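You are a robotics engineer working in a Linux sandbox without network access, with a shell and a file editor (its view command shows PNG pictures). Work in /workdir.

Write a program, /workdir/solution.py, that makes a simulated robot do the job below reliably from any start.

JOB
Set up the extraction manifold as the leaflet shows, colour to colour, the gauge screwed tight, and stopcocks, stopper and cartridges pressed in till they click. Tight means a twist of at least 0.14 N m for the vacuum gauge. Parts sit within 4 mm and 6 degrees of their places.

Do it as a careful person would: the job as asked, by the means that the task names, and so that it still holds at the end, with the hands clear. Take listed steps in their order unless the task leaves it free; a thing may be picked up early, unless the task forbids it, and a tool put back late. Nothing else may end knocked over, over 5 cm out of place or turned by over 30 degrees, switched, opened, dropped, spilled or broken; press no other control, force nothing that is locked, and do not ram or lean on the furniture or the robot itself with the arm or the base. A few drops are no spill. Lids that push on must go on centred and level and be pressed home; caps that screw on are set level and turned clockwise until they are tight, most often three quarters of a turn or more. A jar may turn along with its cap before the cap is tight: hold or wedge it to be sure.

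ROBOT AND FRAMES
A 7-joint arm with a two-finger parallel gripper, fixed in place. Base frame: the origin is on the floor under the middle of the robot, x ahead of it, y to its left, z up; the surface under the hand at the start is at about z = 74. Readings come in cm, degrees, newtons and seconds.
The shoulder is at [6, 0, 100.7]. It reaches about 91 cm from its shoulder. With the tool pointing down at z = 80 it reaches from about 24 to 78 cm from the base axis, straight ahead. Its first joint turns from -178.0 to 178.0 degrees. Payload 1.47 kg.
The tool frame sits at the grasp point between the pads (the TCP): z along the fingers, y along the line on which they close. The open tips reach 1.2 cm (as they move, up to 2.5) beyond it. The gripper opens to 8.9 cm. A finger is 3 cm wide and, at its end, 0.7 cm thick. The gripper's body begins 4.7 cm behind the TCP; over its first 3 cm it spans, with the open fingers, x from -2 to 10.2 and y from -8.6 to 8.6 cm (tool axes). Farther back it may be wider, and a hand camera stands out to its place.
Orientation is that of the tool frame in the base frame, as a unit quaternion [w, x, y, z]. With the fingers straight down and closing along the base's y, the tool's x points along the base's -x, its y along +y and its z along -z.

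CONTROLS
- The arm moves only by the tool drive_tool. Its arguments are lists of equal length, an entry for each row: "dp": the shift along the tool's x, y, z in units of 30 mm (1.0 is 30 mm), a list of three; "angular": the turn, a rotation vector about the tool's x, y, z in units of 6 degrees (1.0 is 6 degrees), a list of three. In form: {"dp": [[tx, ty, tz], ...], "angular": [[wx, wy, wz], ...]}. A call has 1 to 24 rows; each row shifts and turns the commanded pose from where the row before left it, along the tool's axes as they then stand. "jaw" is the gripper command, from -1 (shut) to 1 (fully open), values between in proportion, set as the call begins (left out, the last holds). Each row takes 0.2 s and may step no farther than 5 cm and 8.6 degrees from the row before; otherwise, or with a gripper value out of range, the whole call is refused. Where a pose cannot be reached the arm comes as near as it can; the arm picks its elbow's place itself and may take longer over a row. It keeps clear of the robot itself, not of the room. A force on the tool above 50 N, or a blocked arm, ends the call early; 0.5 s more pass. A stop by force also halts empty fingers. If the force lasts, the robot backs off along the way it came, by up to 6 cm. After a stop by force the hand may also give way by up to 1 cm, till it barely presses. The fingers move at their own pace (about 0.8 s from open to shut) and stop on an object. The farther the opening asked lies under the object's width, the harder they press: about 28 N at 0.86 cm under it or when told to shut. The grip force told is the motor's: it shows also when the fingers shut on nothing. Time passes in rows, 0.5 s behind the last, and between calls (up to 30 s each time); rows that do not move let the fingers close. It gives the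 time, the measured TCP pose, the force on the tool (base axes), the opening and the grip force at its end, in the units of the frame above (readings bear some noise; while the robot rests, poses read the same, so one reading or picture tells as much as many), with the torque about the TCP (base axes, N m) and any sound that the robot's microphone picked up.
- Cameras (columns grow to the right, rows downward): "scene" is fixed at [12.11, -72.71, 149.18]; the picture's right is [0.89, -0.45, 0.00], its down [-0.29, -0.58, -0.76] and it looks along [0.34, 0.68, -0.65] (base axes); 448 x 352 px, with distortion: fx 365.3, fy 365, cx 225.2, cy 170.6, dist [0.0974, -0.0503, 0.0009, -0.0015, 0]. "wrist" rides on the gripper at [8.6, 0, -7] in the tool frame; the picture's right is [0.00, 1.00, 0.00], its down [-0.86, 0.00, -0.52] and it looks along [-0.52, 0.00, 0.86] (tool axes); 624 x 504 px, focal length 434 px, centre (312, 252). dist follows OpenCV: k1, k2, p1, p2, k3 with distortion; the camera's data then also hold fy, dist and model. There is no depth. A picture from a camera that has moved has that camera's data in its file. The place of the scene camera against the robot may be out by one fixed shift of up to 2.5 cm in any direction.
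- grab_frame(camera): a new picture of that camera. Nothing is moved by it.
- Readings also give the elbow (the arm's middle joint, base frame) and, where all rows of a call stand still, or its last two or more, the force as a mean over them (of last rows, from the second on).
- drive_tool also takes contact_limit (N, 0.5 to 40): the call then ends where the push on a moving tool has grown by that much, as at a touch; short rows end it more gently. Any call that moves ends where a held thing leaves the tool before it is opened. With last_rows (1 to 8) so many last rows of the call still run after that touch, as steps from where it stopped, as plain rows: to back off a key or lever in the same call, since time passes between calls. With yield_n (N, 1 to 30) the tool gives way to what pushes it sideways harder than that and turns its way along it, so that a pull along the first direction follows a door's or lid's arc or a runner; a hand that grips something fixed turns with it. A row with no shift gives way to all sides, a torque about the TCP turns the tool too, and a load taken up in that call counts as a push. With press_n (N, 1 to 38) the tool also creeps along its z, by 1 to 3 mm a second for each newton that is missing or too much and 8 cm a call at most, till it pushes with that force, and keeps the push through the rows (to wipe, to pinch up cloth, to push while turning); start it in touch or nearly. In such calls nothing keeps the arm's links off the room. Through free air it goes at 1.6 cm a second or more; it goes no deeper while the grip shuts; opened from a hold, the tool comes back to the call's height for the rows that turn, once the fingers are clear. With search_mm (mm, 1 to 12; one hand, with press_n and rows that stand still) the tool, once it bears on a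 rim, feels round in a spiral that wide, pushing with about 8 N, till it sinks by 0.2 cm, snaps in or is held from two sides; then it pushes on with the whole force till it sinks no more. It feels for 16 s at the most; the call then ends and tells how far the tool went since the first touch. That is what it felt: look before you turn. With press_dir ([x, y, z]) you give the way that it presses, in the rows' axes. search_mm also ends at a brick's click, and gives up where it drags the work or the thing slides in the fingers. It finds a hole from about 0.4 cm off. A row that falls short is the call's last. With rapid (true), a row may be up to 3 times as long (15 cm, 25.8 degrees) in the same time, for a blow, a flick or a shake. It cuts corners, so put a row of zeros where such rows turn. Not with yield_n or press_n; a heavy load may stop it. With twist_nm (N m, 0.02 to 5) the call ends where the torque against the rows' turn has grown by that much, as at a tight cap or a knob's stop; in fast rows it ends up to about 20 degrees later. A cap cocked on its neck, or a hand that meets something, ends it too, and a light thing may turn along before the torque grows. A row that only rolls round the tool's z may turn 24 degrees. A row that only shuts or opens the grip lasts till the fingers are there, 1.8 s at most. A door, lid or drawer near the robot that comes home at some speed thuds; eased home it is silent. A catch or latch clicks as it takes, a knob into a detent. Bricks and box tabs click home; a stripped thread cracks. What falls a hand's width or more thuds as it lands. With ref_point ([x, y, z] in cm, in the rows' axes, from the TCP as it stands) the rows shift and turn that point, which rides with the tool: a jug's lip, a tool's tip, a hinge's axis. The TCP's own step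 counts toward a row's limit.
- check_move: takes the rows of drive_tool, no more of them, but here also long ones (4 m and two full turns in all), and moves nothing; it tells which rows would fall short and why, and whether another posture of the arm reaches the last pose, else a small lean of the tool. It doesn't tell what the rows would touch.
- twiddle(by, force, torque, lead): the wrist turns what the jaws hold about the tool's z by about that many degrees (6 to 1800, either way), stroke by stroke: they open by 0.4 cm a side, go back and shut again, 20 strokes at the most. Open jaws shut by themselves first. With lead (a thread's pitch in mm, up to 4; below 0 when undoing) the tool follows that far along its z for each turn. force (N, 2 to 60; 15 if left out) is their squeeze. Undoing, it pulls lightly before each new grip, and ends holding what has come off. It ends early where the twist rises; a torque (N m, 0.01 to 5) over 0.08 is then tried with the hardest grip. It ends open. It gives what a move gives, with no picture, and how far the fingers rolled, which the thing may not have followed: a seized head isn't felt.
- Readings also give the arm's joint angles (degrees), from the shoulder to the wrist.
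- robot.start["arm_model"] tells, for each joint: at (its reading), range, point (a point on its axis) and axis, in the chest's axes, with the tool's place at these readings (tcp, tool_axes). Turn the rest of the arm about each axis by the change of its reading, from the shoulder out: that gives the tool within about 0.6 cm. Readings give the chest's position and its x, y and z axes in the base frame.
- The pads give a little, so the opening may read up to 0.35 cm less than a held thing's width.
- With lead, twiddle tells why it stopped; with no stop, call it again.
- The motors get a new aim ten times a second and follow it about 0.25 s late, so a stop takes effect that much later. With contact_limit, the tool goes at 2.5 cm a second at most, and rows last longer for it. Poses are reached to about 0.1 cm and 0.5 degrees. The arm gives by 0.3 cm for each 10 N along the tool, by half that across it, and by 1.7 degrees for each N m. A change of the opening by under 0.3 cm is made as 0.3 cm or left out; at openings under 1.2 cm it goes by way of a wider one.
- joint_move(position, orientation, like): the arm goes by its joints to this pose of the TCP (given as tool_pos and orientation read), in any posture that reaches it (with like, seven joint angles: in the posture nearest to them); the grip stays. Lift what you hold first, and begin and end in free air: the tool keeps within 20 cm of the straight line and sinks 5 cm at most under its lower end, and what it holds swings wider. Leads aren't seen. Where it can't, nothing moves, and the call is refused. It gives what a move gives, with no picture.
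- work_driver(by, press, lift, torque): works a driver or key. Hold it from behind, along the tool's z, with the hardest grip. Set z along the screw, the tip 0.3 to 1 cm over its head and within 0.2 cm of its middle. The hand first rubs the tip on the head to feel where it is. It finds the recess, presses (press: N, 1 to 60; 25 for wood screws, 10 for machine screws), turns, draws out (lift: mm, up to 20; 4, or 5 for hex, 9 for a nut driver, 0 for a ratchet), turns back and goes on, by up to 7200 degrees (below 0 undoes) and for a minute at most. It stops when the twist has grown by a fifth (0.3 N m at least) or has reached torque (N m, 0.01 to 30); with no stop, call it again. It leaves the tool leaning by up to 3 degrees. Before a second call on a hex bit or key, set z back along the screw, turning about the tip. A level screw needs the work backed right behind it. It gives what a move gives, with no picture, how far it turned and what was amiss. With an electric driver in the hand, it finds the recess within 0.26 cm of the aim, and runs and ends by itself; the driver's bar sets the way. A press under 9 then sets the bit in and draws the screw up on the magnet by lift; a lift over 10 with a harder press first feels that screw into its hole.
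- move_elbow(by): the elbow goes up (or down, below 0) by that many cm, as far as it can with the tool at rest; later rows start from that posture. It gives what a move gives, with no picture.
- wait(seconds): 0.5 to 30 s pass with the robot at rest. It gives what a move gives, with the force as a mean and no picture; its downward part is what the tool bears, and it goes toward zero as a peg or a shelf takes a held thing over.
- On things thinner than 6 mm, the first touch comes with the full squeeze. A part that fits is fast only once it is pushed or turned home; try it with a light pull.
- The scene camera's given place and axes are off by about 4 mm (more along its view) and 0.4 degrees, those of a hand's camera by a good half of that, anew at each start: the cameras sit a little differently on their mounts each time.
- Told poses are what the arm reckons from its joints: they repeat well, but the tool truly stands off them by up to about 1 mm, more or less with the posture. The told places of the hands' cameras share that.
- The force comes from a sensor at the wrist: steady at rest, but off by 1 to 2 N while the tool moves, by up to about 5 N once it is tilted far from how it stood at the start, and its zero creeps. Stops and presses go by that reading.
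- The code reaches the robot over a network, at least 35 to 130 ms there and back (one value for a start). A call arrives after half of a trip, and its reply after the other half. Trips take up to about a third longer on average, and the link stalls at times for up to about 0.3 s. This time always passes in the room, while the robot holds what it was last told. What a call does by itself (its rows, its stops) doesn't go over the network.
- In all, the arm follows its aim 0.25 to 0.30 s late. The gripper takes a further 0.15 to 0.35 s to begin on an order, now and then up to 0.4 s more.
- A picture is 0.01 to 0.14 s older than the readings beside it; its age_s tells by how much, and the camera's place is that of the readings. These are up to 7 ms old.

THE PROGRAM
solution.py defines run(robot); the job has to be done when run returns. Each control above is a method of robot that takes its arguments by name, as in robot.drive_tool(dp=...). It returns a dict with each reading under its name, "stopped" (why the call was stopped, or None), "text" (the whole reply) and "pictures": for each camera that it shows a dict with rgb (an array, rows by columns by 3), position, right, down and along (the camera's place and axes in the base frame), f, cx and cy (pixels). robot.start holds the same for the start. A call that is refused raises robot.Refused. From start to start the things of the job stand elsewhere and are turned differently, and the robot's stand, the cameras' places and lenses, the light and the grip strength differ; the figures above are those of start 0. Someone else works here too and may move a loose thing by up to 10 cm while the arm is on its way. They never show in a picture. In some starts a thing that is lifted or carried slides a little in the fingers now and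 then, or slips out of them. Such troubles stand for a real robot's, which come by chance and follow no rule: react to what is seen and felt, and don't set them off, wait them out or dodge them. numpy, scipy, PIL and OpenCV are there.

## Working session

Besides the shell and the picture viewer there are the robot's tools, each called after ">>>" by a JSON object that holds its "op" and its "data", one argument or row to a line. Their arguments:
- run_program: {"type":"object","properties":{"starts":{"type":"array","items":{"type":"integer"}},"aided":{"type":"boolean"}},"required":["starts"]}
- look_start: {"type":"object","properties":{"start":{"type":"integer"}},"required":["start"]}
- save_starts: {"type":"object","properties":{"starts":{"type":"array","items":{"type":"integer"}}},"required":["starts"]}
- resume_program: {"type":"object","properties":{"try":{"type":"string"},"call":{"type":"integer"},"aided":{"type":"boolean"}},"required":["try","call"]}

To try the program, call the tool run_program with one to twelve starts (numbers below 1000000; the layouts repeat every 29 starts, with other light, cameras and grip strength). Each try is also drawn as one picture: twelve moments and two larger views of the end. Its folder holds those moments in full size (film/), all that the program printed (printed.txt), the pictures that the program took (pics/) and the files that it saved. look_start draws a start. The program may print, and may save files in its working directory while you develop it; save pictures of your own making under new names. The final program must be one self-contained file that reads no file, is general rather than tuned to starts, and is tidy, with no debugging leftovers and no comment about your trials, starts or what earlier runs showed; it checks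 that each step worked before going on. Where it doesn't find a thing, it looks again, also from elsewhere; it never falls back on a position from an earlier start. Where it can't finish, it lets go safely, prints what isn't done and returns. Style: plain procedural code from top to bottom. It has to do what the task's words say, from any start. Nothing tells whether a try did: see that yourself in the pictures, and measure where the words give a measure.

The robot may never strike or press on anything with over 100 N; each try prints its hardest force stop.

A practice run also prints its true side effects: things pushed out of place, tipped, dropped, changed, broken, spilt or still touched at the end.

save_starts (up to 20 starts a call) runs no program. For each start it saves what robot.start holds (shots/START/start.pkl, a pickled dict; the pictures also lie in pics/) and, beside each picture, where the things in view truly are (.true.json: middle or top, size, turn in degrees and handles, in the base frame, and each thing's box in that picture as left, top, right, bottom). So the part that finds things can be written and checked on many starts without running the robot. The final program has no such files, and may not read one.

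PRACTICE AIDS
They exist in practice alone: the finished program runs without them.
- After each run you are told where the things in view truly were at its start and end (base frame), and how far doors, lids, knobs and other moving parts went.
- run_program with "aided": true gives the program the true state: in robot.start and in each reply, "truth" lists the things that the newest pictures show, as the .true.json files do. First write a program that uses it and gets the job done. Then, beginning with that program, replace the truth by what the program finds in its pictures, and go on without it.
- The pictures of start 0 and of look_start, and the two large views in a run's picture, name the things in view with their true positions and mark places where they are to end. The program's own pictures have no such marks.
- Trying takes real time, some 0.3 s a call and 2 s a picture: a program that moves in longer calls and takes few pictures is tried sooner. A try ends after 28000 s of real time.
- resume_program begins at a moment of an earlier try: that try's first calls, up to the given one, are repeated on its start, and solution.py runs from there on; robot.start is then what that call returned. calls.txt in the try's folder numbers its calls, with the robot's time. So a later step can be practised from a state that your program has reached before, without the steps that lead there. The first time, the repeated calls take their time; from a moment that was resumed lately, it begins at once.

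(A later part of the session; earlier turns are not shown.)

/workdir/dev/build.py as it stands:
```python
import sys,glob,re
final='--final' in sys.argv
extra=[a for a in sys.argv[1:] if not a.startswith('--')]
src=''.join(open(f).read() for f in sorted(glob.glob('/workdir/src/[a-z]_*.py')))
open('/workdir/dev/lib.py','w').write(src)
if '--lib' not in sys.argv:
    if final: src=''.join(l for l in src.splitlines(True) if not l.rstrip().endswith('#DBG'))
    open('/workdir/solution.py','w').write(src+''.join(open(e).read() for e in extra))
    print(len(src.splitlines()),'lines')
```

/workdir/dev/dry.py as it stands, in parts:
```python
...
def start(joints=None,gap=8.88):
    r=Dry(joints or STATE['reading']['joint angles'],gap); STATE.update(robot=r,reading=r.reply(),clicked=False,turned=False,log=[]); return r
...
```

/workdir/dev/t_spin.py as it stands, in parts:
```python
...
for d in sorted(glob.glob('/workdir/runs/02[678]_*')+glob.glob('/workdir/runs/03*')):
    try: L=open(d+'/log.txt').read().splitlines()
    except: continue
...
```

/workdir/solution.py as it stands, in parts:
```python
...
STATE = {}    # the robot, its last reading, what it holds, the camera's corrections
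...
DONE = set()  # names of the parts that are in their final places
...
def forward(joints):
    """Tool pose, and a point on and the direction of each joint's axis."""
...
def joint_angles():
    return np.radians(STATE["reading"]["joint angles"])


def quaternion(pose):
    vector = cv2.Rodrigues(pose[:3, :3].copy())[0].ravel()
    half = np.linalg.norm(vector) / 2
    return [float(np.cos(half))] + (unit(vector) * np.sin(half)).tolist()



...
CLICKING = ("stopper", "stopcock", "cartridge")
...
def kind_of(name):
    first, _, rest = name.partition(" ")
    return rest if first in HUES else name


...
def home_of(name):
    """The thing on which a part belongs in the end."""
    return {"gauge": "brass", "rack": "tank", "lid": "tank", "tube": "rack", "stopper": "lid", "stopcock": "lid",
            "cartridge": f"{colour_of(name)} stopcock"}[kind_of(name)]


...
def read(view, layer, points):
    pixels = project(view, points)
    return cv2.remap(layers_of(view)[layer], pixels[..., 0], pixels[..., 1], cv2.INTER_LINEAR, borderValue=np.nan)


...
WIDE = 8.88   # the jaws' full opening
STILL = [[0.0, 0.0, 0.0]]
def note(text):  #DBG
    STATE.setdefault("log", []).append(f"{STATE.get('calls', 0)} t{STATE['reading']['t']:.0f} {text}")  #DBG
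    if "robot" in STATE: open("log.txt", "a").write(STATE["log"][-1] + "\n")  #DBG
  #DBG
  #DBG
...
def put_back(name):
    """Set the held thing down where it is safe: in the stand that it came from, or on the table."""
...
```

```bash
cd /workdir/runs; for d in 02[2-9]_* 030_*; do grep -H -B1 "slipped" $d/log.txt 2>/dev/null | grep -v "^--" | sed -e 's/\/log.txt//' -e 's/the held thing left the tool//' -e 's/heard//' -e 's/TROUBLE //' -e 's/: the [a-z ]* slipped out of the fingers//' -e 's/F\[[^]]*\]//' | paste - - | awk '{$1=$1};1' | sed -e 's/0[0-9][0-9]_start[0-9]*:[0-9]* t[0-9]*//' | cut -c1-170; done
```

```text
024_start11-1033 t1921 drive_tool: stopped in row 1: ; the commande None at [15.25, 41.11, 79.42]  red cartridge
024_start30-397 t737 drive_tool: stopped in row 3: ; the commande None at [55.81, 32.66, 85.8]  lid
024_start30-606 t1111 joint_move: ; the commanded pose is now the None at [38.17, -15.74, 84.08]  yellow stopcock
024_start31-967 t1672 joint_move: ; the commanded pose is now the None at [34.2, 28.94, 84.06]  yellow cartridge
024_start35-454 t799 joint_move: ; the commanded pose is now the thud at [82.85, 29.3, 92.83]  red stopcock
024_start38-771 t1363 drive_tool: stopped in row 5: ; the commande None at [52.03, 4.9, 94.75]  blue stopcock
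024_start38-849 t1489 drive_tool: stopped in row 21: ; the command thud at [43.84, -35.18, 85.99]  purple stopcock
025_start16-830 t1486 drive_tool: stopped in row 4: ; the commande thud at [65.39, 0.2, 87.61]  purple stopcock
025_start16-1206 t2190 joint_move: ; the commanded pose is now the None at [50.77, -34.1, 80.05]  purple cartridge
026_start19-918 t1639 drive_tool: stopped in row 3: ; the commande None at [44.77, -41.23, 83.14]  blue stopcock
027_start19-1037 t1808 joint_move: ; the commanded pose is now the thud at [65.93, -7.06, 98.09]  red cartridge
027_start19-1126 t1976 joint_move: ; the commanded pose is now the None at [35.69, -39.25, 82.52]  yellow cartridge
027_start23-763 t1378 joint_move: ; the commanded pose is now the None at [28.02, -1.2, 80.96]  blue stopcock
027_start23-873 t1565 joint_move: ; the commanded pose is now the thud at [60.08, 6.97, 87.03]  purple stopcock
027_start24-1035 t1791 drive_tool: stopped in row 4: ; the commande None at [65.97, 1.9, 79.13]  yellow cartridge
028_start118-445 t740 drive_tool: stopped in row 2: ; the commande None at [22.24, 37.97, 78.74]  red stopcock
028_start123-770 t1324 joint_move: ; the commanded pose is now the thud at [49.04, -11.38, 102.07]  blue stopcock
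028_start125-855 t1534 joint_move: ; the commanded pose is now the thud at [41.37, -16.74, 87.17]  red cartridge
028_start125-983 t1762 drive_tool: stopped in row 1: ; the commande None at [65.94, -4.55, 86.34]  green cartridge
028_start126-406 t735 joint_move: ; the commanded pose is now the thud at [66.22, 25.28, 98.11]  stopper
029_start126-499 t863 drive_tool: stopped in row 4: ; the commande None at [52.35, 39.49, 82.57]  stopper
030_start128-875 t1537 drive_tool: stopped in row 1: ; the commande None at [50.8, 21.61, 82.0]  purple stopcock
030_start129-741 t1314 joint_move: ; the commanded pose is now the thud at [53.7, -16.38, 90.17]  blue stopcock
030_start130-665 t1199 drive_tool: stopped in row 3: ; the commande None at [64.93, 28.66, 79.97]  yellow stopcock
030_start136-1048 t1815 drive_tool: stopped in row 3: ; the commande None at [41.16, -31.49, 85.02]  blue stopcock
030_start137-781 t1335 drive_tool: stopped in row 4: ; the commande None at [54.33, 16.48, 82.82]  blue stopcock
030_start138-533 t954 joint_move: ; the commanded pose is now the thud at [59.63, -6.88, 91.85]  yellow stopcock
030_start139-544 t919 joint_move: ; the commanded pose is now the thud at [60.5, 4.7, 89.01]  yellow stopcock
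030_start139-1186 t2031 drive_tool: stopped in row 7: ; the commande None at [66.18, -16.22, 78.06]  purple cartridge
```

```bash
cd /workdir; cat > dev/stress.py <<'E'


# ---- DEV ONLY: lets go of held parts at random moments, to exercise the recovery
STRESS = dict(p={"stopcock": 0.035, "cartridge": 0.035, "stopper": 0.06}, fails=[])
real_run, real_install = run, install


class Clumsy:
    def __init__(self, robot):
        self.robot, self.start, self.Refused = robot, robot.start, robot.Refused
        self.rng = np.random.default_rng(int(robot.start["pictures"]["wrist"]["rgb"].sum()) % 100003)

    def __getattr__(self, name):
        return getattr(self.robot, name)

    def due(self, weight=1.0):
        name = STATE["held"]
        return name and self.rng.random() < weight * STRESS["p"].get(kind_of(name), 0)

    def drop(self):
        note(f"FORCED DROP {STATE['held']}")
        self.robot.drive_tool(dp=STILL, angular=STILL, jaw=float(2 * min(STATE["width"] + 0.7, WIDE) / WIDE - 1))
        reply = self.robot.drive_tool(dp=STILL, angular=STILL, jaw=-1)
        STATE["calls"] += 2
        return reply

    def joint_move(self, **a):
        if self.due(1.5):
            j = joint_angles() + self.rng.uniform(0.15, 1) * (np.radians(a["like"]) - joint_angles())
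            pose = forward(j)[0]
            self.robot.joint_move(position=pose[:3, 3].tolist(), orientation=quaternion(pose), like=np.degrees(j).tolist())
            return self.drop()
        return self.robot.joint_move(**a)

    def drive_tool(self, **a):
        if "press_n" not in a and "jaw" not in a and a.get("contact_limit") != 3 and self.due():
            n = self.rng.integers((len(a["dp"]) + 1) // 2, len(a["dp"]) + 1)
            self.robot.drive_tool(**dict(a, dp=a["dp"][:n], angular=a["angular"][:n]))
            return self.drop()
        return self.robot.drive_tool(**a)


def install(name):
    if kind_of(name) == "cartridge" and home_of(name) not in DONE:
        return
    try:
        real_install(name)
    except RuntimeError as trouble:
        if kind_of(name) not in CLICKING:
            raise
        print("GAVE UP", name, trouble)
        note(f"GAVE UP {name} {trouble}")
        if STATE["held"]:
            put_back(STATE["held"])


def run(robot):
    import builtins
    global print
    print = lambda *a: builtins.print(*a) if any(k in str(a[0]) for k in ("GAVE", "Stopped", "Not done", "set up", "While")) else None
    real_run(Clumsy(robot))
    builtins.print("drops:", sum("FORCED" in l for l in STATE["log"]))
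E
python dev/build.py dev/stress.py; python -c "import ast;ast.parse(open('solution.py').read())"
```

```text
1993 lines
```

>>> {"op": "run_program", "data": {
  "starts": [116,117,118,119,120,121,122,123]
}}

```text
start 116: the program ran to its end; ended at 2970 s after 1753 calls; force stops 0; side effects: none; picture: runs/031_start116/film.png
truly, at the start (base frame, cm): collection rack middle [51.0, 44.6, 79.6], turned -91.0 degrees; manifold lid middle [71.1, 50.6, 77.3], turned -31.0 degrees; red collection tube middle [39.2, 45.8, 79.5], turned -95.0 degrees; yellow collection tube middle [40.1, 55.9, 79.5], turned -95.0 degrees; green collection tube middle [38.9, 42.4, 79.5], turned -95.0 degrees; blue collection tube middle [39.8, 52.5, 79.5], turned -95.0 degrees; purple collection tube middle [39.5, 49.2, 79.5], turned -95.0 degrees; red stopcock middle [82.5, -18.0, 74.7], turned 9.0 degrees; red extraction cartridge middle [39.9, -37.4, 74.9], turned 130.0 degrees; yellow stopcock middle [36.8, -9.0, 74.5], turned -139.0 degrees; yellow extraction cartridge middle [71.7, 12.3, 74.9], turned -1.0 degrees; green stopcock middle [42.4, -6.8, 74.5], turned -6.0 degrees; green extraction cartridge middle [42.2, 7.0, 74.9], turned -167.0 degrees; blue stopcock middle [65.6, -2.2, 74.5], turned -133.0 degrees; blue extraction cartridge middle [47.9, 15.3, 74.9], turned 104.0 degrees; purple stopcock middle [73.5, -2.4, 74.5], turned -120.0 degrees
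truly, at the end (base frame, cm): collection rack middle [56.9, 17.7, 80.4], turned -90.0 degrees; manifold lid middle [57.0, 17.5, 87.3], turned -90.0 degrees; red stopcock middle [56.8, 26.0, 90.1], turned -90.0 degrees; red extraction cartridge middle [57.0, 26.0, 94.9], turned 63.0 degrees; yellow stopcock middle [56.8, 23.0, 90.1], turned -90.0 degrees; yellow extraction cartridge middle [57.0, 23.0, 94.9], turned -20.0 degrees; green stopcock middle [56.8, 20.0, 90.1], turned -94.0 degrees; green extraction cartridge middle [57.0, 20.1, 94.9], turned 140.0 degrees; blue stopcock middle [56.8, 15.0, 90.1], turned -86.0 degrees; blue extraction cartridge middle [57.0, 15.0, 94.9], turned -13.0 degrees; purple stopcock middle [56.9, 12.0, 90.1], turned -86.0 degrees; purple extraction cartridge middle [57.1, 12.0, 95.0], turned -81.0 degrees; blanking stopper middle [57.1, 9.0, 89.6], turned -44.0 degrees; vacuum gauge middle [57.0, 0.3, 83.3], turned 79.0 degrees; vacuum tank middle [57.0, 14.3, 80.4], turned -90.0 degrees; gauge stand middle [40.5, -15.0, 74.9], turned -90.0 degrees
The manifold is set up.
drops: 12

start 117: the program ran to its end; ended at 2488 s after 1463 calls; force stops 0; side effects: spe cock green on the floor; picture: runs/031_start117/film.png
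truly, at the start (base frame, cm): collection rack middle [40.6, 31.4, 79.6], turned -93.0 degrees; manifold lid middle [55.9, 32.6, 77.3], turned -107.0 degrees; red collection tube middle [31.7, 27.2, 79.5], turned -88.0 degrees; yellow collection tube middle [31.4, 37.4, 79.5], turned -88.0 degrees; green collection tube middle [31.8, 23.8, 79.5], turned -88.0 degrees; blue collection tube middle [31.5, 34.0, 79.5], turned -88.0 degrees; purple collection tube middle [31.6, 30.6, 79.5], turned -88.0 degrees; red stopcock middle [59.2, 4.2, 74.7], turned -143.0 degrees; red extraction cartridge middle [62.4, -24.3, 74.9], turned 90.0 degrees; yellow stopcock middle [39.6, -3.9, 74.5], turned 2.0 degrees; yellow extraction cartridge middle [71.9, -30.3, 74.9], turned -123.0 degrees; green stopcock middle [33.1, -45.7, 74.5], turned 45.0 degrees; green extraction cartridge middle [23.0, -37.9, 74.8], turned -73.0 degrees; blue stopcock middle [55.5, -8.0, 74.5], turned 15.0 degrees; blue extraction cartridge middle [60.5, -15.9, 74.9], turned -34.0 degrees; purple stopcock middle [26.9, -6.0, 74.5], turned 79.0 degrees
truly, at the end (base frame, cm): collection rack middle [46.9, 2.5, 80.4], turned -90.0 degrees; manifold lid middle [46.9, 2.4, 87.3], turned -90.0 degrees; red stopcock middle [46.7, 10.9, 90.1], turned -90.0 degrees; red extraction cartridge middle [46.9, 10.9, 94.9], turned 31.0 degrees; yellow stopcock middle [46.7, 7.9, 90.1], turned -90.0 degrees; yellow extraction cartridge middle [46.9, 7.9, 94.9], turned -94.0 degrees; green extraction cartridge middle [23.0, -37.9, 74.8], turned -73.0 degrees; blue stopcock middle [46.7, -0.1, 90.1], turned -89.0 degrees; blue extraction cartridge middle [46.9, -0.1, 94.9], turned -21.0 degrees; purple stopcock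 middle [46.7, -3.1, 90.1], turned -89.0 degrees; purple extraction cartridge middle [46.9, -3.0, 94.9], turned -63.0 degrees; blanking stopper middle [46.9, -6.1, 89.6], turned 28.0 degrees; vacuum gauge middle [47.0, -14.7, 83.3], turned -9.0 degrees; vacuum tank middle [47.0, -0.8, 80.4], turned -90.0 degrees; leaflet middle [79.1, 0.1, 87.3], turned -82.0 degrees; collection tube stand middle [31.6, 30.6, 76.0], turned -88.0 degrees
GAVE UP green stopcock the green stopcock could not be put in its place
Not done: green stopcock, green cartridge
drops: 5

start 118: the program ran to its end; ended at 2773 s after 1695 calls; force stops 0; side effects: none; picture: runs/031_start118/film.png
truly, at the start (base frame, cm): collection rack middle [2.6, 72.6, 79.6], turned -22.0 degrees; manifold lid middle [25.5, 72.2, 77.3], turned -44.0 degrees; red collection tube middle [-2.8, 59.8, 79.5], turned -45.0 degrees; yellow collection tube middle [-9.9, 67.1, 79.5], turned -45.0 degrees; green collection tube middle [-0.4, 57.4, 79.5], turned -45.0 degrees; blue collection tube middle [-7.6, 64.6, 79.5], turned -45.0 degrees; purple collection tube middle [-5.2, 62.2, 79.5], turned -45.0 degrees; red stopcock middle [19.4, 40.0, 74.7], turned -124.0 degrees; red extraction cartridge middle [38.5, 59.5, 74.9], turned 52.0 degrees; yellow stopcock middle [46.1, 52.2, 74.5], turned 97.0 degrees; yellow extraction cartridge middle [43.4, 12.3, 74.9], turned -11.0 degrees; green stopcock middle [36.8, 29.4, 74.5], turned 43.0 degrees; green extraction cartridge middle [67.1, 26.7, 74.9], turned 121.0 degrees; blue stopcock middle [54.7, 16.1, 74.7], turned -83.0 degrees; blue extraction cartridge middle [62.1, 40.5, 74.9], turned -2.0 degrees; purple stopcock middle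 [14.5, 53.8, 74.5], turned 85.0 degrees
truly, at the end (base frame, cm): collection rack middle [24.4, 56.4, 80.4], turned -45.0 degrees; manifold lid middle [24.3, 56.3, 87.3], turned -45.0 degrees; red collection tube middle [18.3, 62.4, 80.3], turned -44.0 degrees; red stopcock middle [18.2, 62.2, 90.1], turned -45.0 degrees; red extraction cartridge middle [18.4, 62.3, 94.9], turned 114.0 degrees; yellow stopcock middle [20.3, 60.1, 90.1], turned -44.0 degrees; yellow extraction cartridge middle [20.5, 60.2, 94.9], turned -66.0 degrees; green stopcock middle [22.4, 58.0, 90.1], turned -45.0 degrees; green extraction cartridge middle [22.6, 58.1, 94.9], turned -154.0 degrees; blue stopcock middle [26.0, 54.4, 90.1], turned -45.0 degrees; blue extraction cartridge middle [26.1, 54.6, 95.0], turned 165.0 degrees; purple stopcock middle [28.1, 52.3, 90.1], turned -45.0 degrees; purple extraction cartridge middle [24.5, 50.7, 88.8], turned -44.0 degrees; blanking stopper middle [30.3, 50.3, 89.6], turned 32.0 degrees; vacuum gauge middle [36.5, 44.0, 83.3], turned 114.0 degrees; vacuum tank middle [26.7, 53.9, 80.4], turned -45.0 degrees
GAVE UP purple cartridge the purple cartridge could not be put in its place
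Not done: purple cartridge
drops: 11

start 119: the program ran to its end; ended at 2904 s after 1653 calls; force stops 0; side effects: none; picture: runs/031_start119/film.png
truly, at the start (base frame, cm): collection rack middle [45.0, 39.4, 79.6], turned -92.0 degrees; manifold lid middle [60.3, 39.6, 77.3], turned -86.0 degrees; red collection tube middle [36.0, 32.9, 79.5], turned -85.0 degrees; yellow collection tube middle [35.2, 43.1, 79.5], turned -85.0 degrees; green collection tube middle [36.3, 29.5, 79.5], turned -85.0 degrees; blue collection tube middle [35.5, 39.7, 79.5], turned -85.0 degrees; purple collection tube middle [35.8, 36.3, 79.5], turned -85.0 degrees; red stopcock middle [64.9, 2.2, 74.7], turned 158.0 degrees; red extraction cartridge middle [70.1, -19.9, 74.9], turned -39.0 degrees; yellow stopcock middle [46.4, -13.7, 74.5], turned 76.0 degrees; yellow extraction cartridge middle [32.7, -40.5, 74.9], turned -47.0 degrees; green stopcock middle [41.7, -23.9, 74.5], turned -16.0 degrees; green extraction cartridge middle [37.4, -16.6, 74.9], turned -128.0 degrees; blue stopcock middle [35.7, 5.8, 74.5], turned -160.0 degrees; blue extraction cartridge middle [62.6, -5.7, 74.9], turned 11.0 degrees; purple stopcock middle [61.4, -14.0, 74.5], turned -13.0 degrees
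truly, at the end (base frame, cm): collection rack middle [52.0, 7.6, 80.4], turned -90.0 degrees; manifold lid middle [51.9, 7.5, 87.3], turned -90.0 degrees; red stopcock middle [51.8, 16.0, 90.1], turned -91.0 degrees; red extraction cartridge middle [52.0, 16.0, 94.9], turned 85.0 degrees; yellow stopcock middle [51.8, 13.0, 90.1], turned -90.0 degrees; yellow extraction cartridge middle [52.0, 13.0, 95.0], turned -74.0 degrees; green stopcock middle [51.8, 10.0, 90.1], turned -90.0 degrees; green extraction cartridge middle [51.9, 10.0, 94.9], turned -90.0 degrees; blue stopcock middle [51.7, 5.0, 90.1], turned -89.0 degrees; blue extraction cartridge middle [51.9, 5.0, 94.9], turned -55.0 degrees; purple stopcock middle [51.7, 2.1, 90.1], turned -94.0 degrees; purple extraction cartridge middle [51.9, 2.1, 94.9], turned 67.0 degrees; blanking stopper middle [51.9, -1.0, 89.6], turned 115.0 degrees; vacuum gauge middle [52.0, -9.7, 83.3], turned -15.0 degrees; vacuum tank middle [52.0, 4.2, 80.4], turned -90.0 degrees; leaflet middle [80.4, 7.3, 87.3], turned -89.0 degrees
The manifold is set up.
drops: 10

start 120: the program ran to its end; ended at 2460 s after 1579 calls; force stops 0; side effects: spe cock blue on the floor; picture: runs/031_start120/film.png
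truly, at the start (base frame, cm): collection rack middle [48.6, 59.0, 79.6], turned -101.0 degrees; manifold lid middle [69.5, 47.3, 77.3], turned -22.0 degrees; red collection tube middle [33.1, 39.5, 79.5], turned -83.0 degrees; yellow collection tube middle [31.9, 49.7, 79.5], turned -83.0 degrees; green collection tube middle [33.5, 36.1, 79.5], turned -83.0 degrees; blue collection tube middle [32.3, 46.3, 79.5], turned -83.0 degrees; purple collection tube middle [32.7, 42.9, 79.5], turned -83.0 degrees; red stopcock middle [41.2, -33.0, 74.7], turned 159.0 degrees; red extraction cartridge middle [68.9, -13.4, 74.9], turned -89.0 degrees; yellow stopcock middle [74.5, -20.2, 74.5], turned 150.0 degrees; yellow extraction cartridge middle [52.1, -11.0, 75.5], turned 54.0 degrees; green stopcock middle [68.0, 15.3, 74.5], turned 10.0 degrees; green extraction cartridge middle [36.1, -9.2, 74.9], turned 37.0 degrees; blue stopcock middle [47.0, -40.7, 74.5], turned 168.0 degrees; blue extraction cartridge middle [34.1, -30.8, 74.9], turned -20.0 degrees; purple stopcock middle [62.5, -43.0, 74.5], turned 63.0 degrees
truly, at the end (base frame, cm): collection rack middle [52.0, 12.6, 80.4], turned -90.0 degrees; manifold lid middle [52.0, 12.4, 87.3], turned -90.0 degrees; red collection tube middle [52.1, 21.1, 80.3], turned -90.0 degrees; red stopcock middle [51.8, 20.9, 90.1], turned -91.0 degrees; red extraction cartridge middle [52.0, 20.9, 94.9], turned 94.0 degrees; yellow stopcock middle [51.8, 17.9, 90.1], turned -89.0 degrees; yellow extraction cartridge middle [51.0, 19.3, 88.9], turned -82.0 degrees; green stopcock middle [51.8, 14.9, 90.1], turned -89.0 degrees; green extraction cartridge middle [52.0, 14.9, 94.9], turned -6.0 degrees; blue extraction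 cartridge middle [34.1, -30.8, 74.9], turned -20.0 degrees; purple stopcock middle [51.9, 6.9, 90.1], turned -90.0 degrees; purple extraction cartridge middle [52.1, 6.9, 94.9], turned 163.0 degrees; blanking stopper middle [52.1, 3.9, 89.6], turned 3.0 degrees; vacuum gauge middle [52.0, -4.7, 83.3], turned -57.0 degrees; vacuum tank middle [52.0, 9.2, 80.4], turned -90.0 degrees; leaflet middle [84.7, 10.3, 87.3], turned -82.0 degrees
GAVE UP blue stopcock the blue stopcock could not be put in its place
GAVE UP yellow cartridge the yellow cartridge could not be put in its place
Not done: blue stopcock, yellow cartridge, blue cartridge
drops: 10

start 121: the program ran to its end; ended at 2711 s after 1625 calls; force stops 0; side effects: none; picture: runs/031_start121/film.png
truly, at the start (base frame, cm): collection rack middle [54.6, 55.8, 79.6], turned -89.0 degrees; manifold lid middle [75.0, 52.3, 77.3], turned 169.0 degrees; red collection tube middle [35.2, 35.8, 79.5], turned -80.0 degrees; yellow collection tube middle [33.4, 45.8, 79.5], turned -80.0 degrees; green collection tube middle [35.8, 32.4, 79.5], turned -80.0 degrees; blue collection tube middle [34.0, 42.5, 79.5], turned -80.0 degrees; purple collection tube middle [34.6, 39.1, 79.5], turned -80.0 degrees; red stopcock middle [40.1, 6.3, 74.7], turned -44.0 degrees; red extraction cartridge middle [65.6, -7.7, 74.9], turned 6.0 degrees; yellow stopcock middle [33.3, -21.4, 74.5], turned -33.0 degrees; yellow extraction cartridge middle [44.8, -27.3, 75.4], turned -63.0 degrees; green stopcock middle [67.8, 19.5, 74.5], turned -41.0 degrees; green extraction cartridge middle [65.3, -16.6, 74.9], turned -108.0 degrees; blue stopcock middle [42.2, -0.4, 74.5], turned -109.0 degrees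; blue extraction cartridge middle [60.7, 3.4, 74.9], turned 10.0 degrees; purple stopcock middle [38.5, -20.0, 74.5], turned -50.0 degrees
truly, at the end (base frame, cm): collection rack middle [52.1, 22.6, 80.4], turned -90.0 degrees; manifold lid middle [52.1, 22.4, 87.3], turned -90.0 degrees; red collection tube middle [52.0, 31.2, 80.3], turned -88.0 degrees; red stopcock middle [77.3, 51.2, 74.5], turned -22.0 degrees; red extraction cartridge middle [65.6, -7.7, 74.9], turned 6.0 degrees; yellow stopcock middle [51.9, 27.9, 90.1], turned -91.0 degrees; yellow extraction cartridge middle [52.1, 27.9, 94.9], turned 28.0 degrees; green stopcock middle [51.9, 24.9, 90.1], turned -90.0 degrees; green extraction cartridge middle [52.2, 24.9, 95.0], turned -99.0 degrees; blue stopcock middle [51.9, 19.9, 90.1], turned -89.0 degrees; blue extraction cartridge middle [52.2, 19.9, 94.9], turned -24.0 degrees; purple stopcock middle [52.0, 16.9, 90.1], turned -93.0 degrees; purple extraction cartridge middle [52.2, 17.0, 95.0], turned -67.0 degrees; vacuum gauge middle [52.1, 5.3, 83.3], turned -64.0 degrees; vacuum tank middle [52.0, 19.2, 80.4], turned -90.0 degrees; collection tube stand middle [34.6, 39.1, 76.0], turned -80.0 degrees
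GAVE UP stopper the stopper could not be put in its place
GAVE UP red stopcock the red stopcock could not be put in its place
Not done: stopper, red stopcock, red cartridge
drops: 6

start 122: the program ran to its end; ended at 3191 s after 2009 calls; force stops 0; side effects: spe cock purple on the floor; picture: runs/031_start122/film.png
truly, at the start (base frame, cm): collection rack middle [6.1, 67.3, 79.6], turned -31.0 degrees; manifold lid middle [15.9, 81.9, 77.3], turned 126.0 degrees; red collection tube middle [0.5, 55.3, 79.5], turned -49.0 degrees; yellow collection tube middle [-6.2, 63.0, 79.5], turned -49.0 degrees; green collection tube middle [2.7, 52.7, 79.5], turned -49.0 degrees; blue collection tube middle [-4.0, 60.4, 79.5], turned -49.0 degrees; purple collection tube middle [-1.7, 57.9, 79.5], turned -49.0 degrees; red stopcock middle [82.9, 30.9, 74.7], turned -23.0 degrees; red extraction cartridge middle [69.2, 15.3, 74.9], turned 100.0 degrees; yellow stopcock middle [35.2, 28.0, 74.5], turned -24.0 degrees; yellow extraction cartridge middle [60.8, 18.6, 74.9], turned 115.0 degrees; green stopcock middle [21.1, 30.9, 74.5], turned 48.0 degrees; green extraction cartridge middle [52.5, 42.6, 74.9], turned 71.0 degrees; blue stopcock middle [43.1, 29.8, 74.7], turned -159.0 degrees; blue extraction cartridge middle [26.2, 38.9, 74.9], turned 73.0 degrees; purple stopcock middle [60.5, 39.3, 74.5], turned 161.0 degrees
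truly, at the end (base frame, cm): collection rack middle [31.5, 49.3, 80.4], turned -45.0 degrees; manifold lid middle [31.6, 49.1, 87.3], turned -45.0 degrees; red stopcock middle [25.5, 55.0, 90.1], turned -45.0 degrees; red extraction cartridge middle [25.6, 55.1, 94.9], turned 35.0 degrees; yellow stopcock middle [45.4, 15.1, 76.6], turned -116.0 degrees; green stopcock middle [47.4, 23.2, 76.8], turned -84.0 degrees; green extraction cartridge middle [52.5, 42.6, 74.9], turned 71.0 degrees; blue stopcock middle [33.2, 47.2, 90.1], turned -49.0 degrees; blue extraction cartridge middle [33.4, 47.3, 94.9], turned 51.0 degrees; purple extraction cartridge middle [55.6, -0.7, 74.9], turned 108.0 degrees; blanking stopper middle [37.6, 43.1, 89.6], turned -2.0 degrees; vacuum gauge middle [43.7, 37.0, 83.3], turned -59.0 degrees; vacuum tank middle [33.8, 46.8, 80.4], turned -45.0 degrees; gauge stand middle [43.2, 13.9, 74.9], turned -50.0 degrees; stopcock stand middle [51.6, 19.4, 74.8], turned -45.0 degrees; collection tube stand middle [-1.7, 57.9, 76.0], turned -49.0 degrees
GAVE UP yellow stopcock the yellow stopcock could not be put in its place
GAVE UP green stopcock the green stopcock could not be put in its place
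GAVE UP purple stopcock the purple stopcock could not be put in its place
Not done: yellow stopcock, green stopcock, purple stopcock, yellow cartridge, green cartridge, purple cartridge
drops: 14

start 123: the program ran to its end; ended at 3128 s after 2007 calls; force stops 0; side effects: spe cock purple on the floor; picture: runs/031_start123/film.png
truly, at the start (base frame, cm): collection rack middle [40.6, 21.9, 79.6], turned -86.0 degrees; manifold lid middle [65.9, 49.7, 77.3], turned -76.0 degrees; red collection tube middle [42.8, 44.1, 79.5], turned -64.0 degrees; yellow collection tube middle [38.4, 53.3, 79.5], turned -64.0 degrees; green collection tube middle [44.3, 41.0, 79.5], turned -64.0 degrees; blue collection tube middle [39.8, 50.2, 79.5], turned -64.0 degrees; purple collection tube middle [41.3, 47.1, 79.5], turned -64.0 degrees; red stopcock middle [66.5, 18.6, 74.7], turned -67.0 degrees; red extraction cartridge middle [74.3, -16.9, 74.9], turned 177.0 degrees; yellow stopcock middle [52.0, -20.3, 74.7], turned -131.0 degrees; yellow extraction cartridge middle [39.7, -7.0, 74.9], turned -15.0 degrees; green stopcock middle [72.3, -24.9, 74.5], turned -15.0 degrees; green extraction cartridge middle [64.8, -8.6, 74.9], turned -35.0 degrees; blue stopcock middle [43.8, -39.6, 74.5], turned -74.0 degrees; blue extraction cartridge middle [34.4, -2.4, 74.9], turned -179.0 degrees; purple stopcock middle [31.2, 6.2, 74.5], turned -105.0 degrees
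truly, at the end (base frame, cm): collection rack middle [52.1, 12.6, 80.4], turned -90.0 degrees; manifold lid middle [52.0, 12.5, 87.3], turned -90.0 degrees; red stopcock middle [51.8, 21.0, 90.1], turned -89.0 degrees; red extraction cartridge middle [52.0, 21.0, 94.9], turned 46.0 degrees; yellow stopcock middle [51.8, 18.0, 90.1], turned -90.0 degrees; yellow extraction cartridge middle [52.0, 18.0, 94.9], turned -154.0 degrees; green extraction cartridge middle [64.8, -8.6, 74.9], turned -35.0 degrees; blue stopcock middle [51.8, 10.0, 90.1], turned -90.0 degrees; blue extraction cartridge middle [51.9, 9.9, 94.9], turned -6.0 degrees; purple extraction cartridge middle [65.7, 1.8, 74.9], turned 68.0 degrees; blanking stopper middle [44.9, 12.0, 75.3], turned 162.0 degrees; vacuum gauge middle [52.0, -4.7, 83.3], turned -111.0 degrees; vacuum tank middle [52.0, 9.2, 80.4], turned -90.0 degrees; leaflet middle [85.5, 10.2, 87.3], turned -88.0 degrees
GAVE UP stopper the stopper could not be put in its place
GAVE UP green stopcock the green stopcock could not be put in its place
GAVE UP purple stopcock the purple stopcock could not be put in its place
Not done: stopper, green stopcock, purple stopcock, green cartridge, purple cartridge
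drops: 9
```

```bash
cd /workdir/runs; for d in 031_*; do echo "== $d"; grep -A1 -E "FORCED|GAVE" $d/log.txt | grep -E "FORCED|GAVE|drive_tool|joint_move" | cut -c1-130 | sed -e 's/FORCED DROP//' | tr '\n' ';' | sed -e 's/drive_tool: None heard//g' -e 's/F\[[^]]*\]//g' ; echo; done
```

```text
== 031_start116
693 t1154  green stopcock;820 t1374  blue stopcock;842 t1406  blue stopcock;862 t1440  blue stopcock;937 t1564  blue stopcock;1025 t1704  blue stopcock;1175 t1954  purple stopcock;1196 t1986  purple stopcock;1235 t2062  purple stopcock;1412 t2340  yellow cartridge;1469 t2440  yellow cartridge;1564 t2612  green cartridge;
== 031_start117
528 t930  red stopcock;573 t1019  red stopcock;687 t1230  yellow stopcock;867 t1552  green stopcock;870 t1556 joint_move: None heard thud, thud, thud  at [45.05, -14.91, 102.03];1041 t1747 GAVE UP green stopcock the green stopcock could not be put in its place;1387 t2352  purple cartridge;
== 031_start118
420 t699  stopper;465 t782  red stopcock;571 t969  red stopcock;660 t1113  yellow stopcock;835 t1406  blue stopcock;903 t1539  blue stopcock;989 t1670  purple stopcock;1038 t1745  purple stopcock;1135 t1900  red cartridge;1280 t2176  green cartridge;1498 t2556  purple cartridge;1691 t2770 GAVE UP purple cartridge the purple cartridge could not be put in its place;
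== 031_start119
387 t709  stopper;417 t758  stopper;770 t1316  yellow stopcock;799 t1366  yellow stopcock;859 t1470  yellow stopcock;865 t1478 drive_tool: stopped in row 5: the force on the tool changed by as much a heard None  at [48.05, -25.01,;868 t1480  yellow stopcock;1058 t1798  blue stopcock;1264 t2152  red cartridge;1295 t2199  red cartridge;1571 t2727  purple cartridge;
== 031_start120
397 t703  stopper;483 t851  red stopcock;492 t869 drive_tool: stopped in row 15: the force on the tool changed by as much  heard None  at [66.06, 7.12, 77;573 t1003  yellow stopcock;719 t1247  green stopcock;788 t1352  blue stopcock;815 t1390  blue stopcock;818 t1393  thud  at [46.7, 10.1, 99.1];1029 t1620 GAVE UP blue stopcock the blue stopcock could not be put in its place;1184 t1896  yellow cartridge;1193 t1916 drive_tool: stopped in row 8: the force on the tool changed by as much a heard None  at [69.51, -17.2;1225 t1964  yellow cartridge;1420 t2183 GAVE UP yellow cartridge the yellow cartridge could not be put in its place;1476 t2284  purple cartridge;1500 t2320  purple cartridge;
== 031_start121
435 t767  stopper;438 t771 joint_move: None heard thud  at [51.83, 13.94, 99.2];713 t1150 GAVE UP stopper the stopper could not be put in its place;735 t1191  red stopcock;927 t1452 GAVE UP red stopcock the red stopcock could not be put in its place;949 t1498  yellow stopcock;995 t1588  yellow stopcock;1018 t1636  yellow stopcock;1253 t2017  blue stopcock;
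== 031_start122
640 t1125  yellow stopcock;679 t1196  yellow stopcock;703 t1232  yellow stopcock;750 t1315  yellow stopcock;833 t1426  yellow stopcock;934 t1589  yellow stopcock;963 t1631  yellow stopcock;988 t1666  yellow stopcock;1045 t1766  yellow stopcock;1068 t1804  yellow stopcock;1071 t1808 GAVE UP yellow stopcock the yellow stopcock could not be put in its place;1116 t1888  green stopcock;1137 t1919  green stopcock;1522 t2362 GAVE UP green stopcock the green stopcock could not be put in its place;1677 t2627  purple stopcock;1680 t2632  thud  at [32.59, 40.4, 97.57];1823 t2788 GAVE UP purple stopcock the purple stopcock could not be put in its place;1910 t2939  blue cartridge;
== 031_start123
410 t714  stopper;434 t754  stopper;463 t800  stopper;489 t842  stopper;724 t1134 GAVE UP stopper the stopper could not be put in its place;1057 t1685  green stopcock;1137 t1802  green stopcock;1369 t2132 GAVE UP green stopcock the green stopcock could not be put in its place;1418 t2217  blue stopcock;1623 t2536  purple stopcock;1626 t2540 joint_move: None heard thud, thud, thud  at [38.53, 33.74, 88.77];1790 t2721 GAVE UP purple stopcock the purple stopcock could not be put in its place;1871 t2876  yellow cartridge;
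```

```bash
cd /workdir/dev; cat lg.py t_show.py t_pics.py common.py; head -20 ../runs/031_start117/calls.txt | cut -c1-250; ls ../runs/031_start117 | grep -v "^v" 
```

```text
"""compact log: lg.py run start [from-call to-call | step name]"""
import sys,re
run,st=sys.argv[1:3]
L=open(f'/workdir/runs/{int(run):03d}_start{st}/log.txt').read().splitlines()
a=sys.argv[3:]
if len(a)==2 and a[0].isdigit(): L=[l for l in L if int(a[0])<=int(l.split()[0])<=int(a[1])]
elif a:
    out=[];on=False
    for l in L:
        if '===' in l: on=any(x in l for x in a)
        if on: out.append(l)
    L=out
for l in L:
    if 'the force on the tool changed' in l: continue
    l=re.sub(r' t\d+ ',' ',l,count=1); l=l.replace('measure','m').replace('stopcock','sc').replace('cartridge','ct')
    l=re.sub(r'\[ *','[',l); l=re.sub(r' *\]',']',l); l=re.sub(r' +',' ',l); l=re.sub(r'(?<![\d])0\.(?=\d)','.',l); l=re.sub(r'-?0\.(?=[ \]])','0',l)
    print(l[:150])
"""t_show.py size run:start:call:name ...  refit and draw"""
from common import *
ims=[]; size=int(sys.argv[1])
for a in sys.argv[2:]:
    run,st,call,n=a.split(':'); n=n.replace('_sc',' stopcock').replace('_ct',' cartridge').replace('_',' ').replace('sc stand','stopcock stand')
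    reset(int(st)); v=load(f'/workdir/runs/{int(run):03d}_start{st}/v{int(call):04d}.pkl'); STATE['log']=[]
    p,s=refit([v],n,THINGS[n]); print(a,re.sub(' +',' ',' | '.join(x.split(' ',2)[2] for x in STATE['log'])))
    ims.append(draw_fit(v,n,p,4,size,.6))
tile(ims,max(1,1000//size))
"""whole pictures with boxes: t_pics.py run start scale cols call..."""
from common import *
run,st,s,cols=int(sys.argv[1]),int(sys.argv[2]),float(sys.argv[3]),int(sys.argv[4]); ims=[]; reset(st)
for c in sys.argv[5:]:
    v=load(f'/workdir/runs/{run:03d}_start{st}/v{int(c):04d}.pkl'); im=(255*(canvas(v,s)/255.)**.8).astype(np.uint8)
    draw_boxes(im,v,[n for n in THINGS if n!="table's end" and n not in ('leaflet','brass')] if os.environ.get('B') else [],s)
    cv2.putText(im,f'{c} {np.round(STATE["reading"]["joint angles"]).astype(int).tolist()}',(3,12),0,.4,(0,0,255),1); ims.append(im)
tile(ims,cols)
import sys,pickle,glob,time,os,subprocess
subprocess.run([sys.executable,'/workdir/dev/build.py','--lib'])
sys.path.insert(0,'/workdir/dev')
from lib import *
import lib
NOM=frame(np.array([[0, 1, 0], [-0.8554, 0, -0.518], [-0.518, 0, 0.8554]]).T, (8.6, 0, -7.02))
def reset(i=0):
    s=pickle.load(open(f'/workdir/shots/{i if i<15 else 0}/start.pkl','rb')); load_arm(s)
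    THINGS.clear(); DONE.clear(); ON.clear(); STATE.update(reading=s,mount=NOM,correction=np.eye(4),held=None,grip=np.eye(4),failed=[],tried=[],calibrated=True)
import json,re
_idx={}
def load(f,state=True):
    d=pickle.load(open(f,'rb'))
    if 'pictures' in d: STATE['reading']=d['state']; v=make_view(d['pictures']['wrist'])
    else:
        STATE['reading']=d['reading']
        if 'state' in d:
            D=os.path.dirname(f)
            if D not in _idx: _idx[D]={(tuple(j['position']),j['age_s']):g for g in glob.glob(D+'/pics/*wrist.json') for j in [json.load(open(g))]}
            d['picture']['rgb']=cv2.imread(_idx[D][(tuple(np.round(d['picture']['position'],2).tolist()),d['picture']['age_s'])][:-4]+'png')[:,:,::-1]
            if state:
                STATE.update(d['state'])
                for a,b in ((THINGS,'things'),(ON,'on'),(DONE,'done')): a.clear(); a.update(d[b])
            else: STATE['mount']=d['state']['mount']
        v=make_view(d['picture'])
    v['name']=f[-24:-4]; return v
def marks(run):
    return {' '.join(l.split()[2:]):int(l.split()[0]) for l in open(f'/workdir/runs/{run}/log.txt')}
def views(run,a=0,b=9999,state=False):
    return [load(f,state) for f in sorted(glob.glob(f'/workdir/runs/{run}/v*.pkl')) if a<int(f[-8:-4])<=b]
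def survey_views(run): return views(run,0,marks(run)['survey done'])
def canvas(v,s=1): return cv2.resize(np.clip(v['rgb'],0,255).astype(np.uint8)[:,:,::-1].copy(),None,fx=s,fy=s,interpolation=cv2.INTER_CUBIC)
def draw_boxes(im,v,names,s=1):
    for n in names:
        for b in BOXES[kind_of(n)]:
            p=project(v,apply(THINGS[n],corners(b)))
            if np.abs(p).max()>3000: continue
            p=((p+.5)*s).astype(int)
            for i in range(8):
                for k in (1,2,4):
                    if not i&k: cv2.line(im,tuple(map(int,p[i])),tuple(map(int,p[i|k])),(0,255,255),1)
def draw_fit(v,name,pose=None,s=3,size=None,gamma=0.7):
    pts,n,off,sh,_=trace(v,name,edges(name),THINGS[name] if pose is None else pose,3); px=project(v,pts)
    im=(255*(canvas(v,s)/255.)**gamma).astype(np.uint8)
    for p,nn,o,w in zip(px,n,off,sh):
        q=(p+.5)*s; cv2.circle(im,(int(q[0]),int(q[1])),max(1,int(s*np.ptp(px,axis=0).max()/(size or 400)*1.2)),(0,255,0) if w>.5 and abs(o)<1 else (0,0,255),-1)
    if len(px)==0: return im[:50,:50]
    lo=np.maximum((px.min(0)-14)*s,0).astype(int); hi=((px.max(0)+14)*s).astype(int)
    im=im[lo[1]:hi[1],lo[0]:hi[0]]
    if size: k=size/max(im.shape[:2]); im=cv2.resize(im,None,fx=k,fy=k,interpolation=cv2.INTER_AREA if k<1 else cv2.INTER_CUBIC)
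    return im
def tile(ims,cols,out='/workdir/v/a.png'):
    h=max(i.shape[0] for i in ims); w=max(i.shape[1] for i in ims)
    ims=[cv2.copyMakeBorder(i,0,h-i.shape[0]+2,0,w-i.shape[1]+2,0) for i in ims]
    while len(ims)%cols: ims.append(ims[0]*0)
    cv2.imwrite(out,np.vstack([np.hstack(ims[i:i+cols]) for i in range(0,len(ims),cols)]))
1 2.3 s joint_move
2 4.5 s joint_move
3 5.6 s wait
4 5.6 s grab_frame
5 7.7 s joint_move
6 8.8 s wait
7 8.8 s grab_frame
8 10.1 s joint_move
9 11.2 s wait
10 11.2 s grab_frame
11 13.7 s joint_move
12 14.8 s wait
13 14.9 s grab_frame
14 16.1 s joint_move
15 17.2 s wait
16 17.3 s grab_frame
17 18.7 s joint_move
18 19.8 s wait
19 19.8 s grab_frame
20 22.6 s joint_move
calls.txt
film
film.png
log.txt
pics
printed.txt
solution.py
```

```bash
cd /workdir/dev; f(){ echo "--- $1 $2"; python lg.py 031 $1 $2 $3 | grep -v deviates | head -${4:-16}; }; f 117 850 900 14; f 120 800 850 14; f 122 1660 1700 14; f 123 1600 1640 14; f 121 420 470 16; f 121 715 760 12
```

```text
--- 117 850
851 hop (0, 0) h.01 off [-.01 .01]
855 m green sc .69 d[.01 .03 -.02] r[0 0 -10.1] at [40.95 -28.72 78.52]
855 seated green sc [0 -.03 -.02] [.1 0 -10.1]
855 plan green sc -> lid cost 2.5 ease 1 berth .15 hold .0 w1.2 pitch 0 head 180 seat [-2.5 0 8.] -90
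859 m green sc .82 d[.01 -.07 .02] r[0 0 -3.] at [40.96 -28.79 78.56]
864 gap 1.25 for 1.2
867 FORCED DROP green sc
870 joint_move: None heard thud, thud, thud F[.1, -.4, -.5] at [45.05, -14.91, 102.03]
870 TROUBLE green sc: the green sc slipped out of the fingers
874 m lid .97 d[-.07 .04 -.02] r[0 0 .1] at [46.94 2.56 83.98]
874 m lid .97 d[.02 .08 -.02] r[0 0 .1] at [46.94 2.56 83.98]
878 m green sc .00 d[0 0 0] r[80 0 0] at [45.1 -14.93 74.6]
878 m green sc .00 d[0 0 0] r[80 0 0] at [45.1 -14.93 74.6]
878 searching green sc
--- 120 800
804 m blue sc .90 d[.01 0 .03] r[0 0 2.2] at [46.43 -17.79 78.66]
809 gap 1.22 for 1.2
815 m lid 1.00 d[-.01 .02 .06] r[0 .1 0] at [51.9 12.46 84.06]
815 FORCED DROP blue sc
818 drive_tool: None heard thud F[-.7, 1.0, -.3] at [46.7, 10.1, 99.1]
818 TROUBLE blue sc: the blue sc slipped out of the fingers
822 m lid .97 d[-.01 -.02 0] r[0 0 0] at [51.89 12.44 84.]
825 m blue sc .03 d[.17 -.17 0] r[108. 1.2 .9] at [46.58 10.27 88.6]
825 m blue sc .03 d[.17 -.17 0] r[108. 1.2 .9] at [46.58 10.27 88.6]
825 searching blue sc
--- 122 1660
1660 hop (0, 0) h.02 off [.04 -.01]
1664 m purple sc .76 d[.07 -.04 0] r[.1 0 -6.1] at [52.82 18.26 78.64]
1664 seated purple sc [-.04 .07 -.01] [-.4 -.1 -6.1]
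1664 plan purple sc -> lid cost 4.2 ease 1 berth .15 hold 1.6 w1.2 pitch 0 head -165 seat [5.5 0 8.] -90
1668 m purple sc .80 d[.01 -.02 .03] r[.1 0 -3.1] at [52.83 18.25 78.66]
1672 gap 1.2 for 1.2
1677 m lid .91 d[-.01 .03 .09] r[0 .1 -.1] at [31.59 49.14 84.09]
1677 FORCED DROP purple sc
1680 drive_tool: None heard thud F[-1.0, .5, -.3] at [32.59, 40.4, 97.57]
1680 TROUBLE purple sc: the purple sc slipped out of the fingers
1684 m lid .99 d[.01 -.19 .04] r[.1 0 0] at [31.61 49.15 84.04]
1684 m lid .99 d[.02 .02 .04] r[.1 0 0] at [31.61 49.15 84.04]
1689 m purple sc .01 d[-.44 -.04 0] r[47.3 -.9 -2.] at [32.87 40.73 74.6]
1689 m purple sc .01 d[-.44 -.04 0] r[47.3 -.9 -2.] at [32.87 40.73 74.6]
--- 123 1600
1609 m purple sc .65 d[-.01 .18 .02] r[-1.8 0 -1.] at [37.21 32.7 74.62]
1609 plan purple sc -> sc stand cost 7.2 ease 1 berth .15 hold 2.0 w1.2 pitch 60 head 0 seat [-4.8 0 4.6] -105
1615 m purple sc .84 d[.06 0 0] r[-5.9 0 .8] at [37.27 32.69 74.6]
1617 touch .14
1621 gap 1.21 for 1.2
1623 way explored 2
1623 FORCED DROP purple sc
1626 joint_move: None heard thud, thud, thud F[2.5, .5, -1.3] at [38.53, 33.74, 88.77]
1626 TROUBLE purple sc: the purple sc slipped out of the fingers
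1630 m lid .96 d[-.16 -.14 .09] r[0 -.1 .1] at [52.05 12.55 84.09]
1630 m lid .96 d[.08 .08 .08] r[0 -.1 .1] at [52.05 12.55 84.08]
1633 m purple sc .00 d[0 0 0] r[100 0 0] at [39.55 33.41 74.6]
1633 m purple sc .00 d[0 0 0] r[100 0 0] at [39.55 33.41 74.6]
1633 searching purple sc
--- 121 420
424 m stopper .83 d[.03 .02 -.01] r[0 0 -.1] at [50.11 47.96 74.59]
426 touch .02
430 gap 1.24 for 1.2
435 FORCED DROP stopper
438 joint_move: None heard thud F[-.2, .0, -.2] at [51.83, 13.94, 99.2]
438 TROUBLE stopper: the stopper slipped out of the fingers
442 m lid .98 d[.04 .01 .01] r[0 0 0] at [52.17 22.41 83.94]
442 m stopper .05 d[.65 -.24 0] r[-.6 -.1 -16.7] at [50.22 15.16 88.54]
442 m stopper .44 d[-.21 .29 0] r[-1.2 0 5.8] at [57.4 9.9 88.54]
445 m stopper .02 d[-.01 .1 0] r[0 0 -16.3] at [49.71 14.61 88.54]
445 m stopper .02 d[-.01 .1 0] r[0 0 -16.3] at [49.71 14.61 88.54]
445 searching stopper
452 m stopper .36 d[.46 -.11 0] r[-.7 .1 13.5] at [27.08 33.52 74.6]
452 m stopper .21 d[1.75 .03 0] r[0 -.8 -170.9] at [32.67 45.96 78.52]
452 m stopper .25 d[.42 -.07 0] r[2.1 -.3 21.] at [32.7 45.89 78.52]
452 m stopper .25 d[-.12 -.44 0] r[-1.8 .2 13.] at [34.93 41.83 78.53]
--- 121 715
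720 m red sc .82 d[-.14 -.06 -.01] r[166. 3.2 .7] at [41.62 7.52 74.59]
720 m red sc .82 d[-.1 .2 -.01] r[166.9 3.6 .8] at [41.62 7.52 74.59]
720 plan red sc -> None cost 15.3 ease 1 berth .15 hold 2.0 w2.0 pitch 0 head 0 seat [52.7 45.4 74.6] -47
726 m red sc .74 d[0 -.03 -.03] r[1.6 0 .1] at [41.6 7.54 74.57]
731 gap 2.04 for 2.05
735 FORCED DROP red sc
738 TROUBLE red sc: the red sc slipped out of the fingers
742 m lid .96 d[.03 0 -.06] r[0 0 0] at [52.18 22.38 83.94]
742 m stopper .58 d[.31 -1.01 -.02] r[0 0 0] at [34.55 41.74 80.6]
742 m stopper .28 d[.46 -.23 0] r[-.2 0 -4.5] at [35.39 38.43 78.51]
745 m red sc .00 d[0 0 0] r[110 0 0] at [53.74 40.99 74.6]
745 m red sc .00 d[0 0 0] r[110 0 0] at [53.74 40.99 74.6]
```

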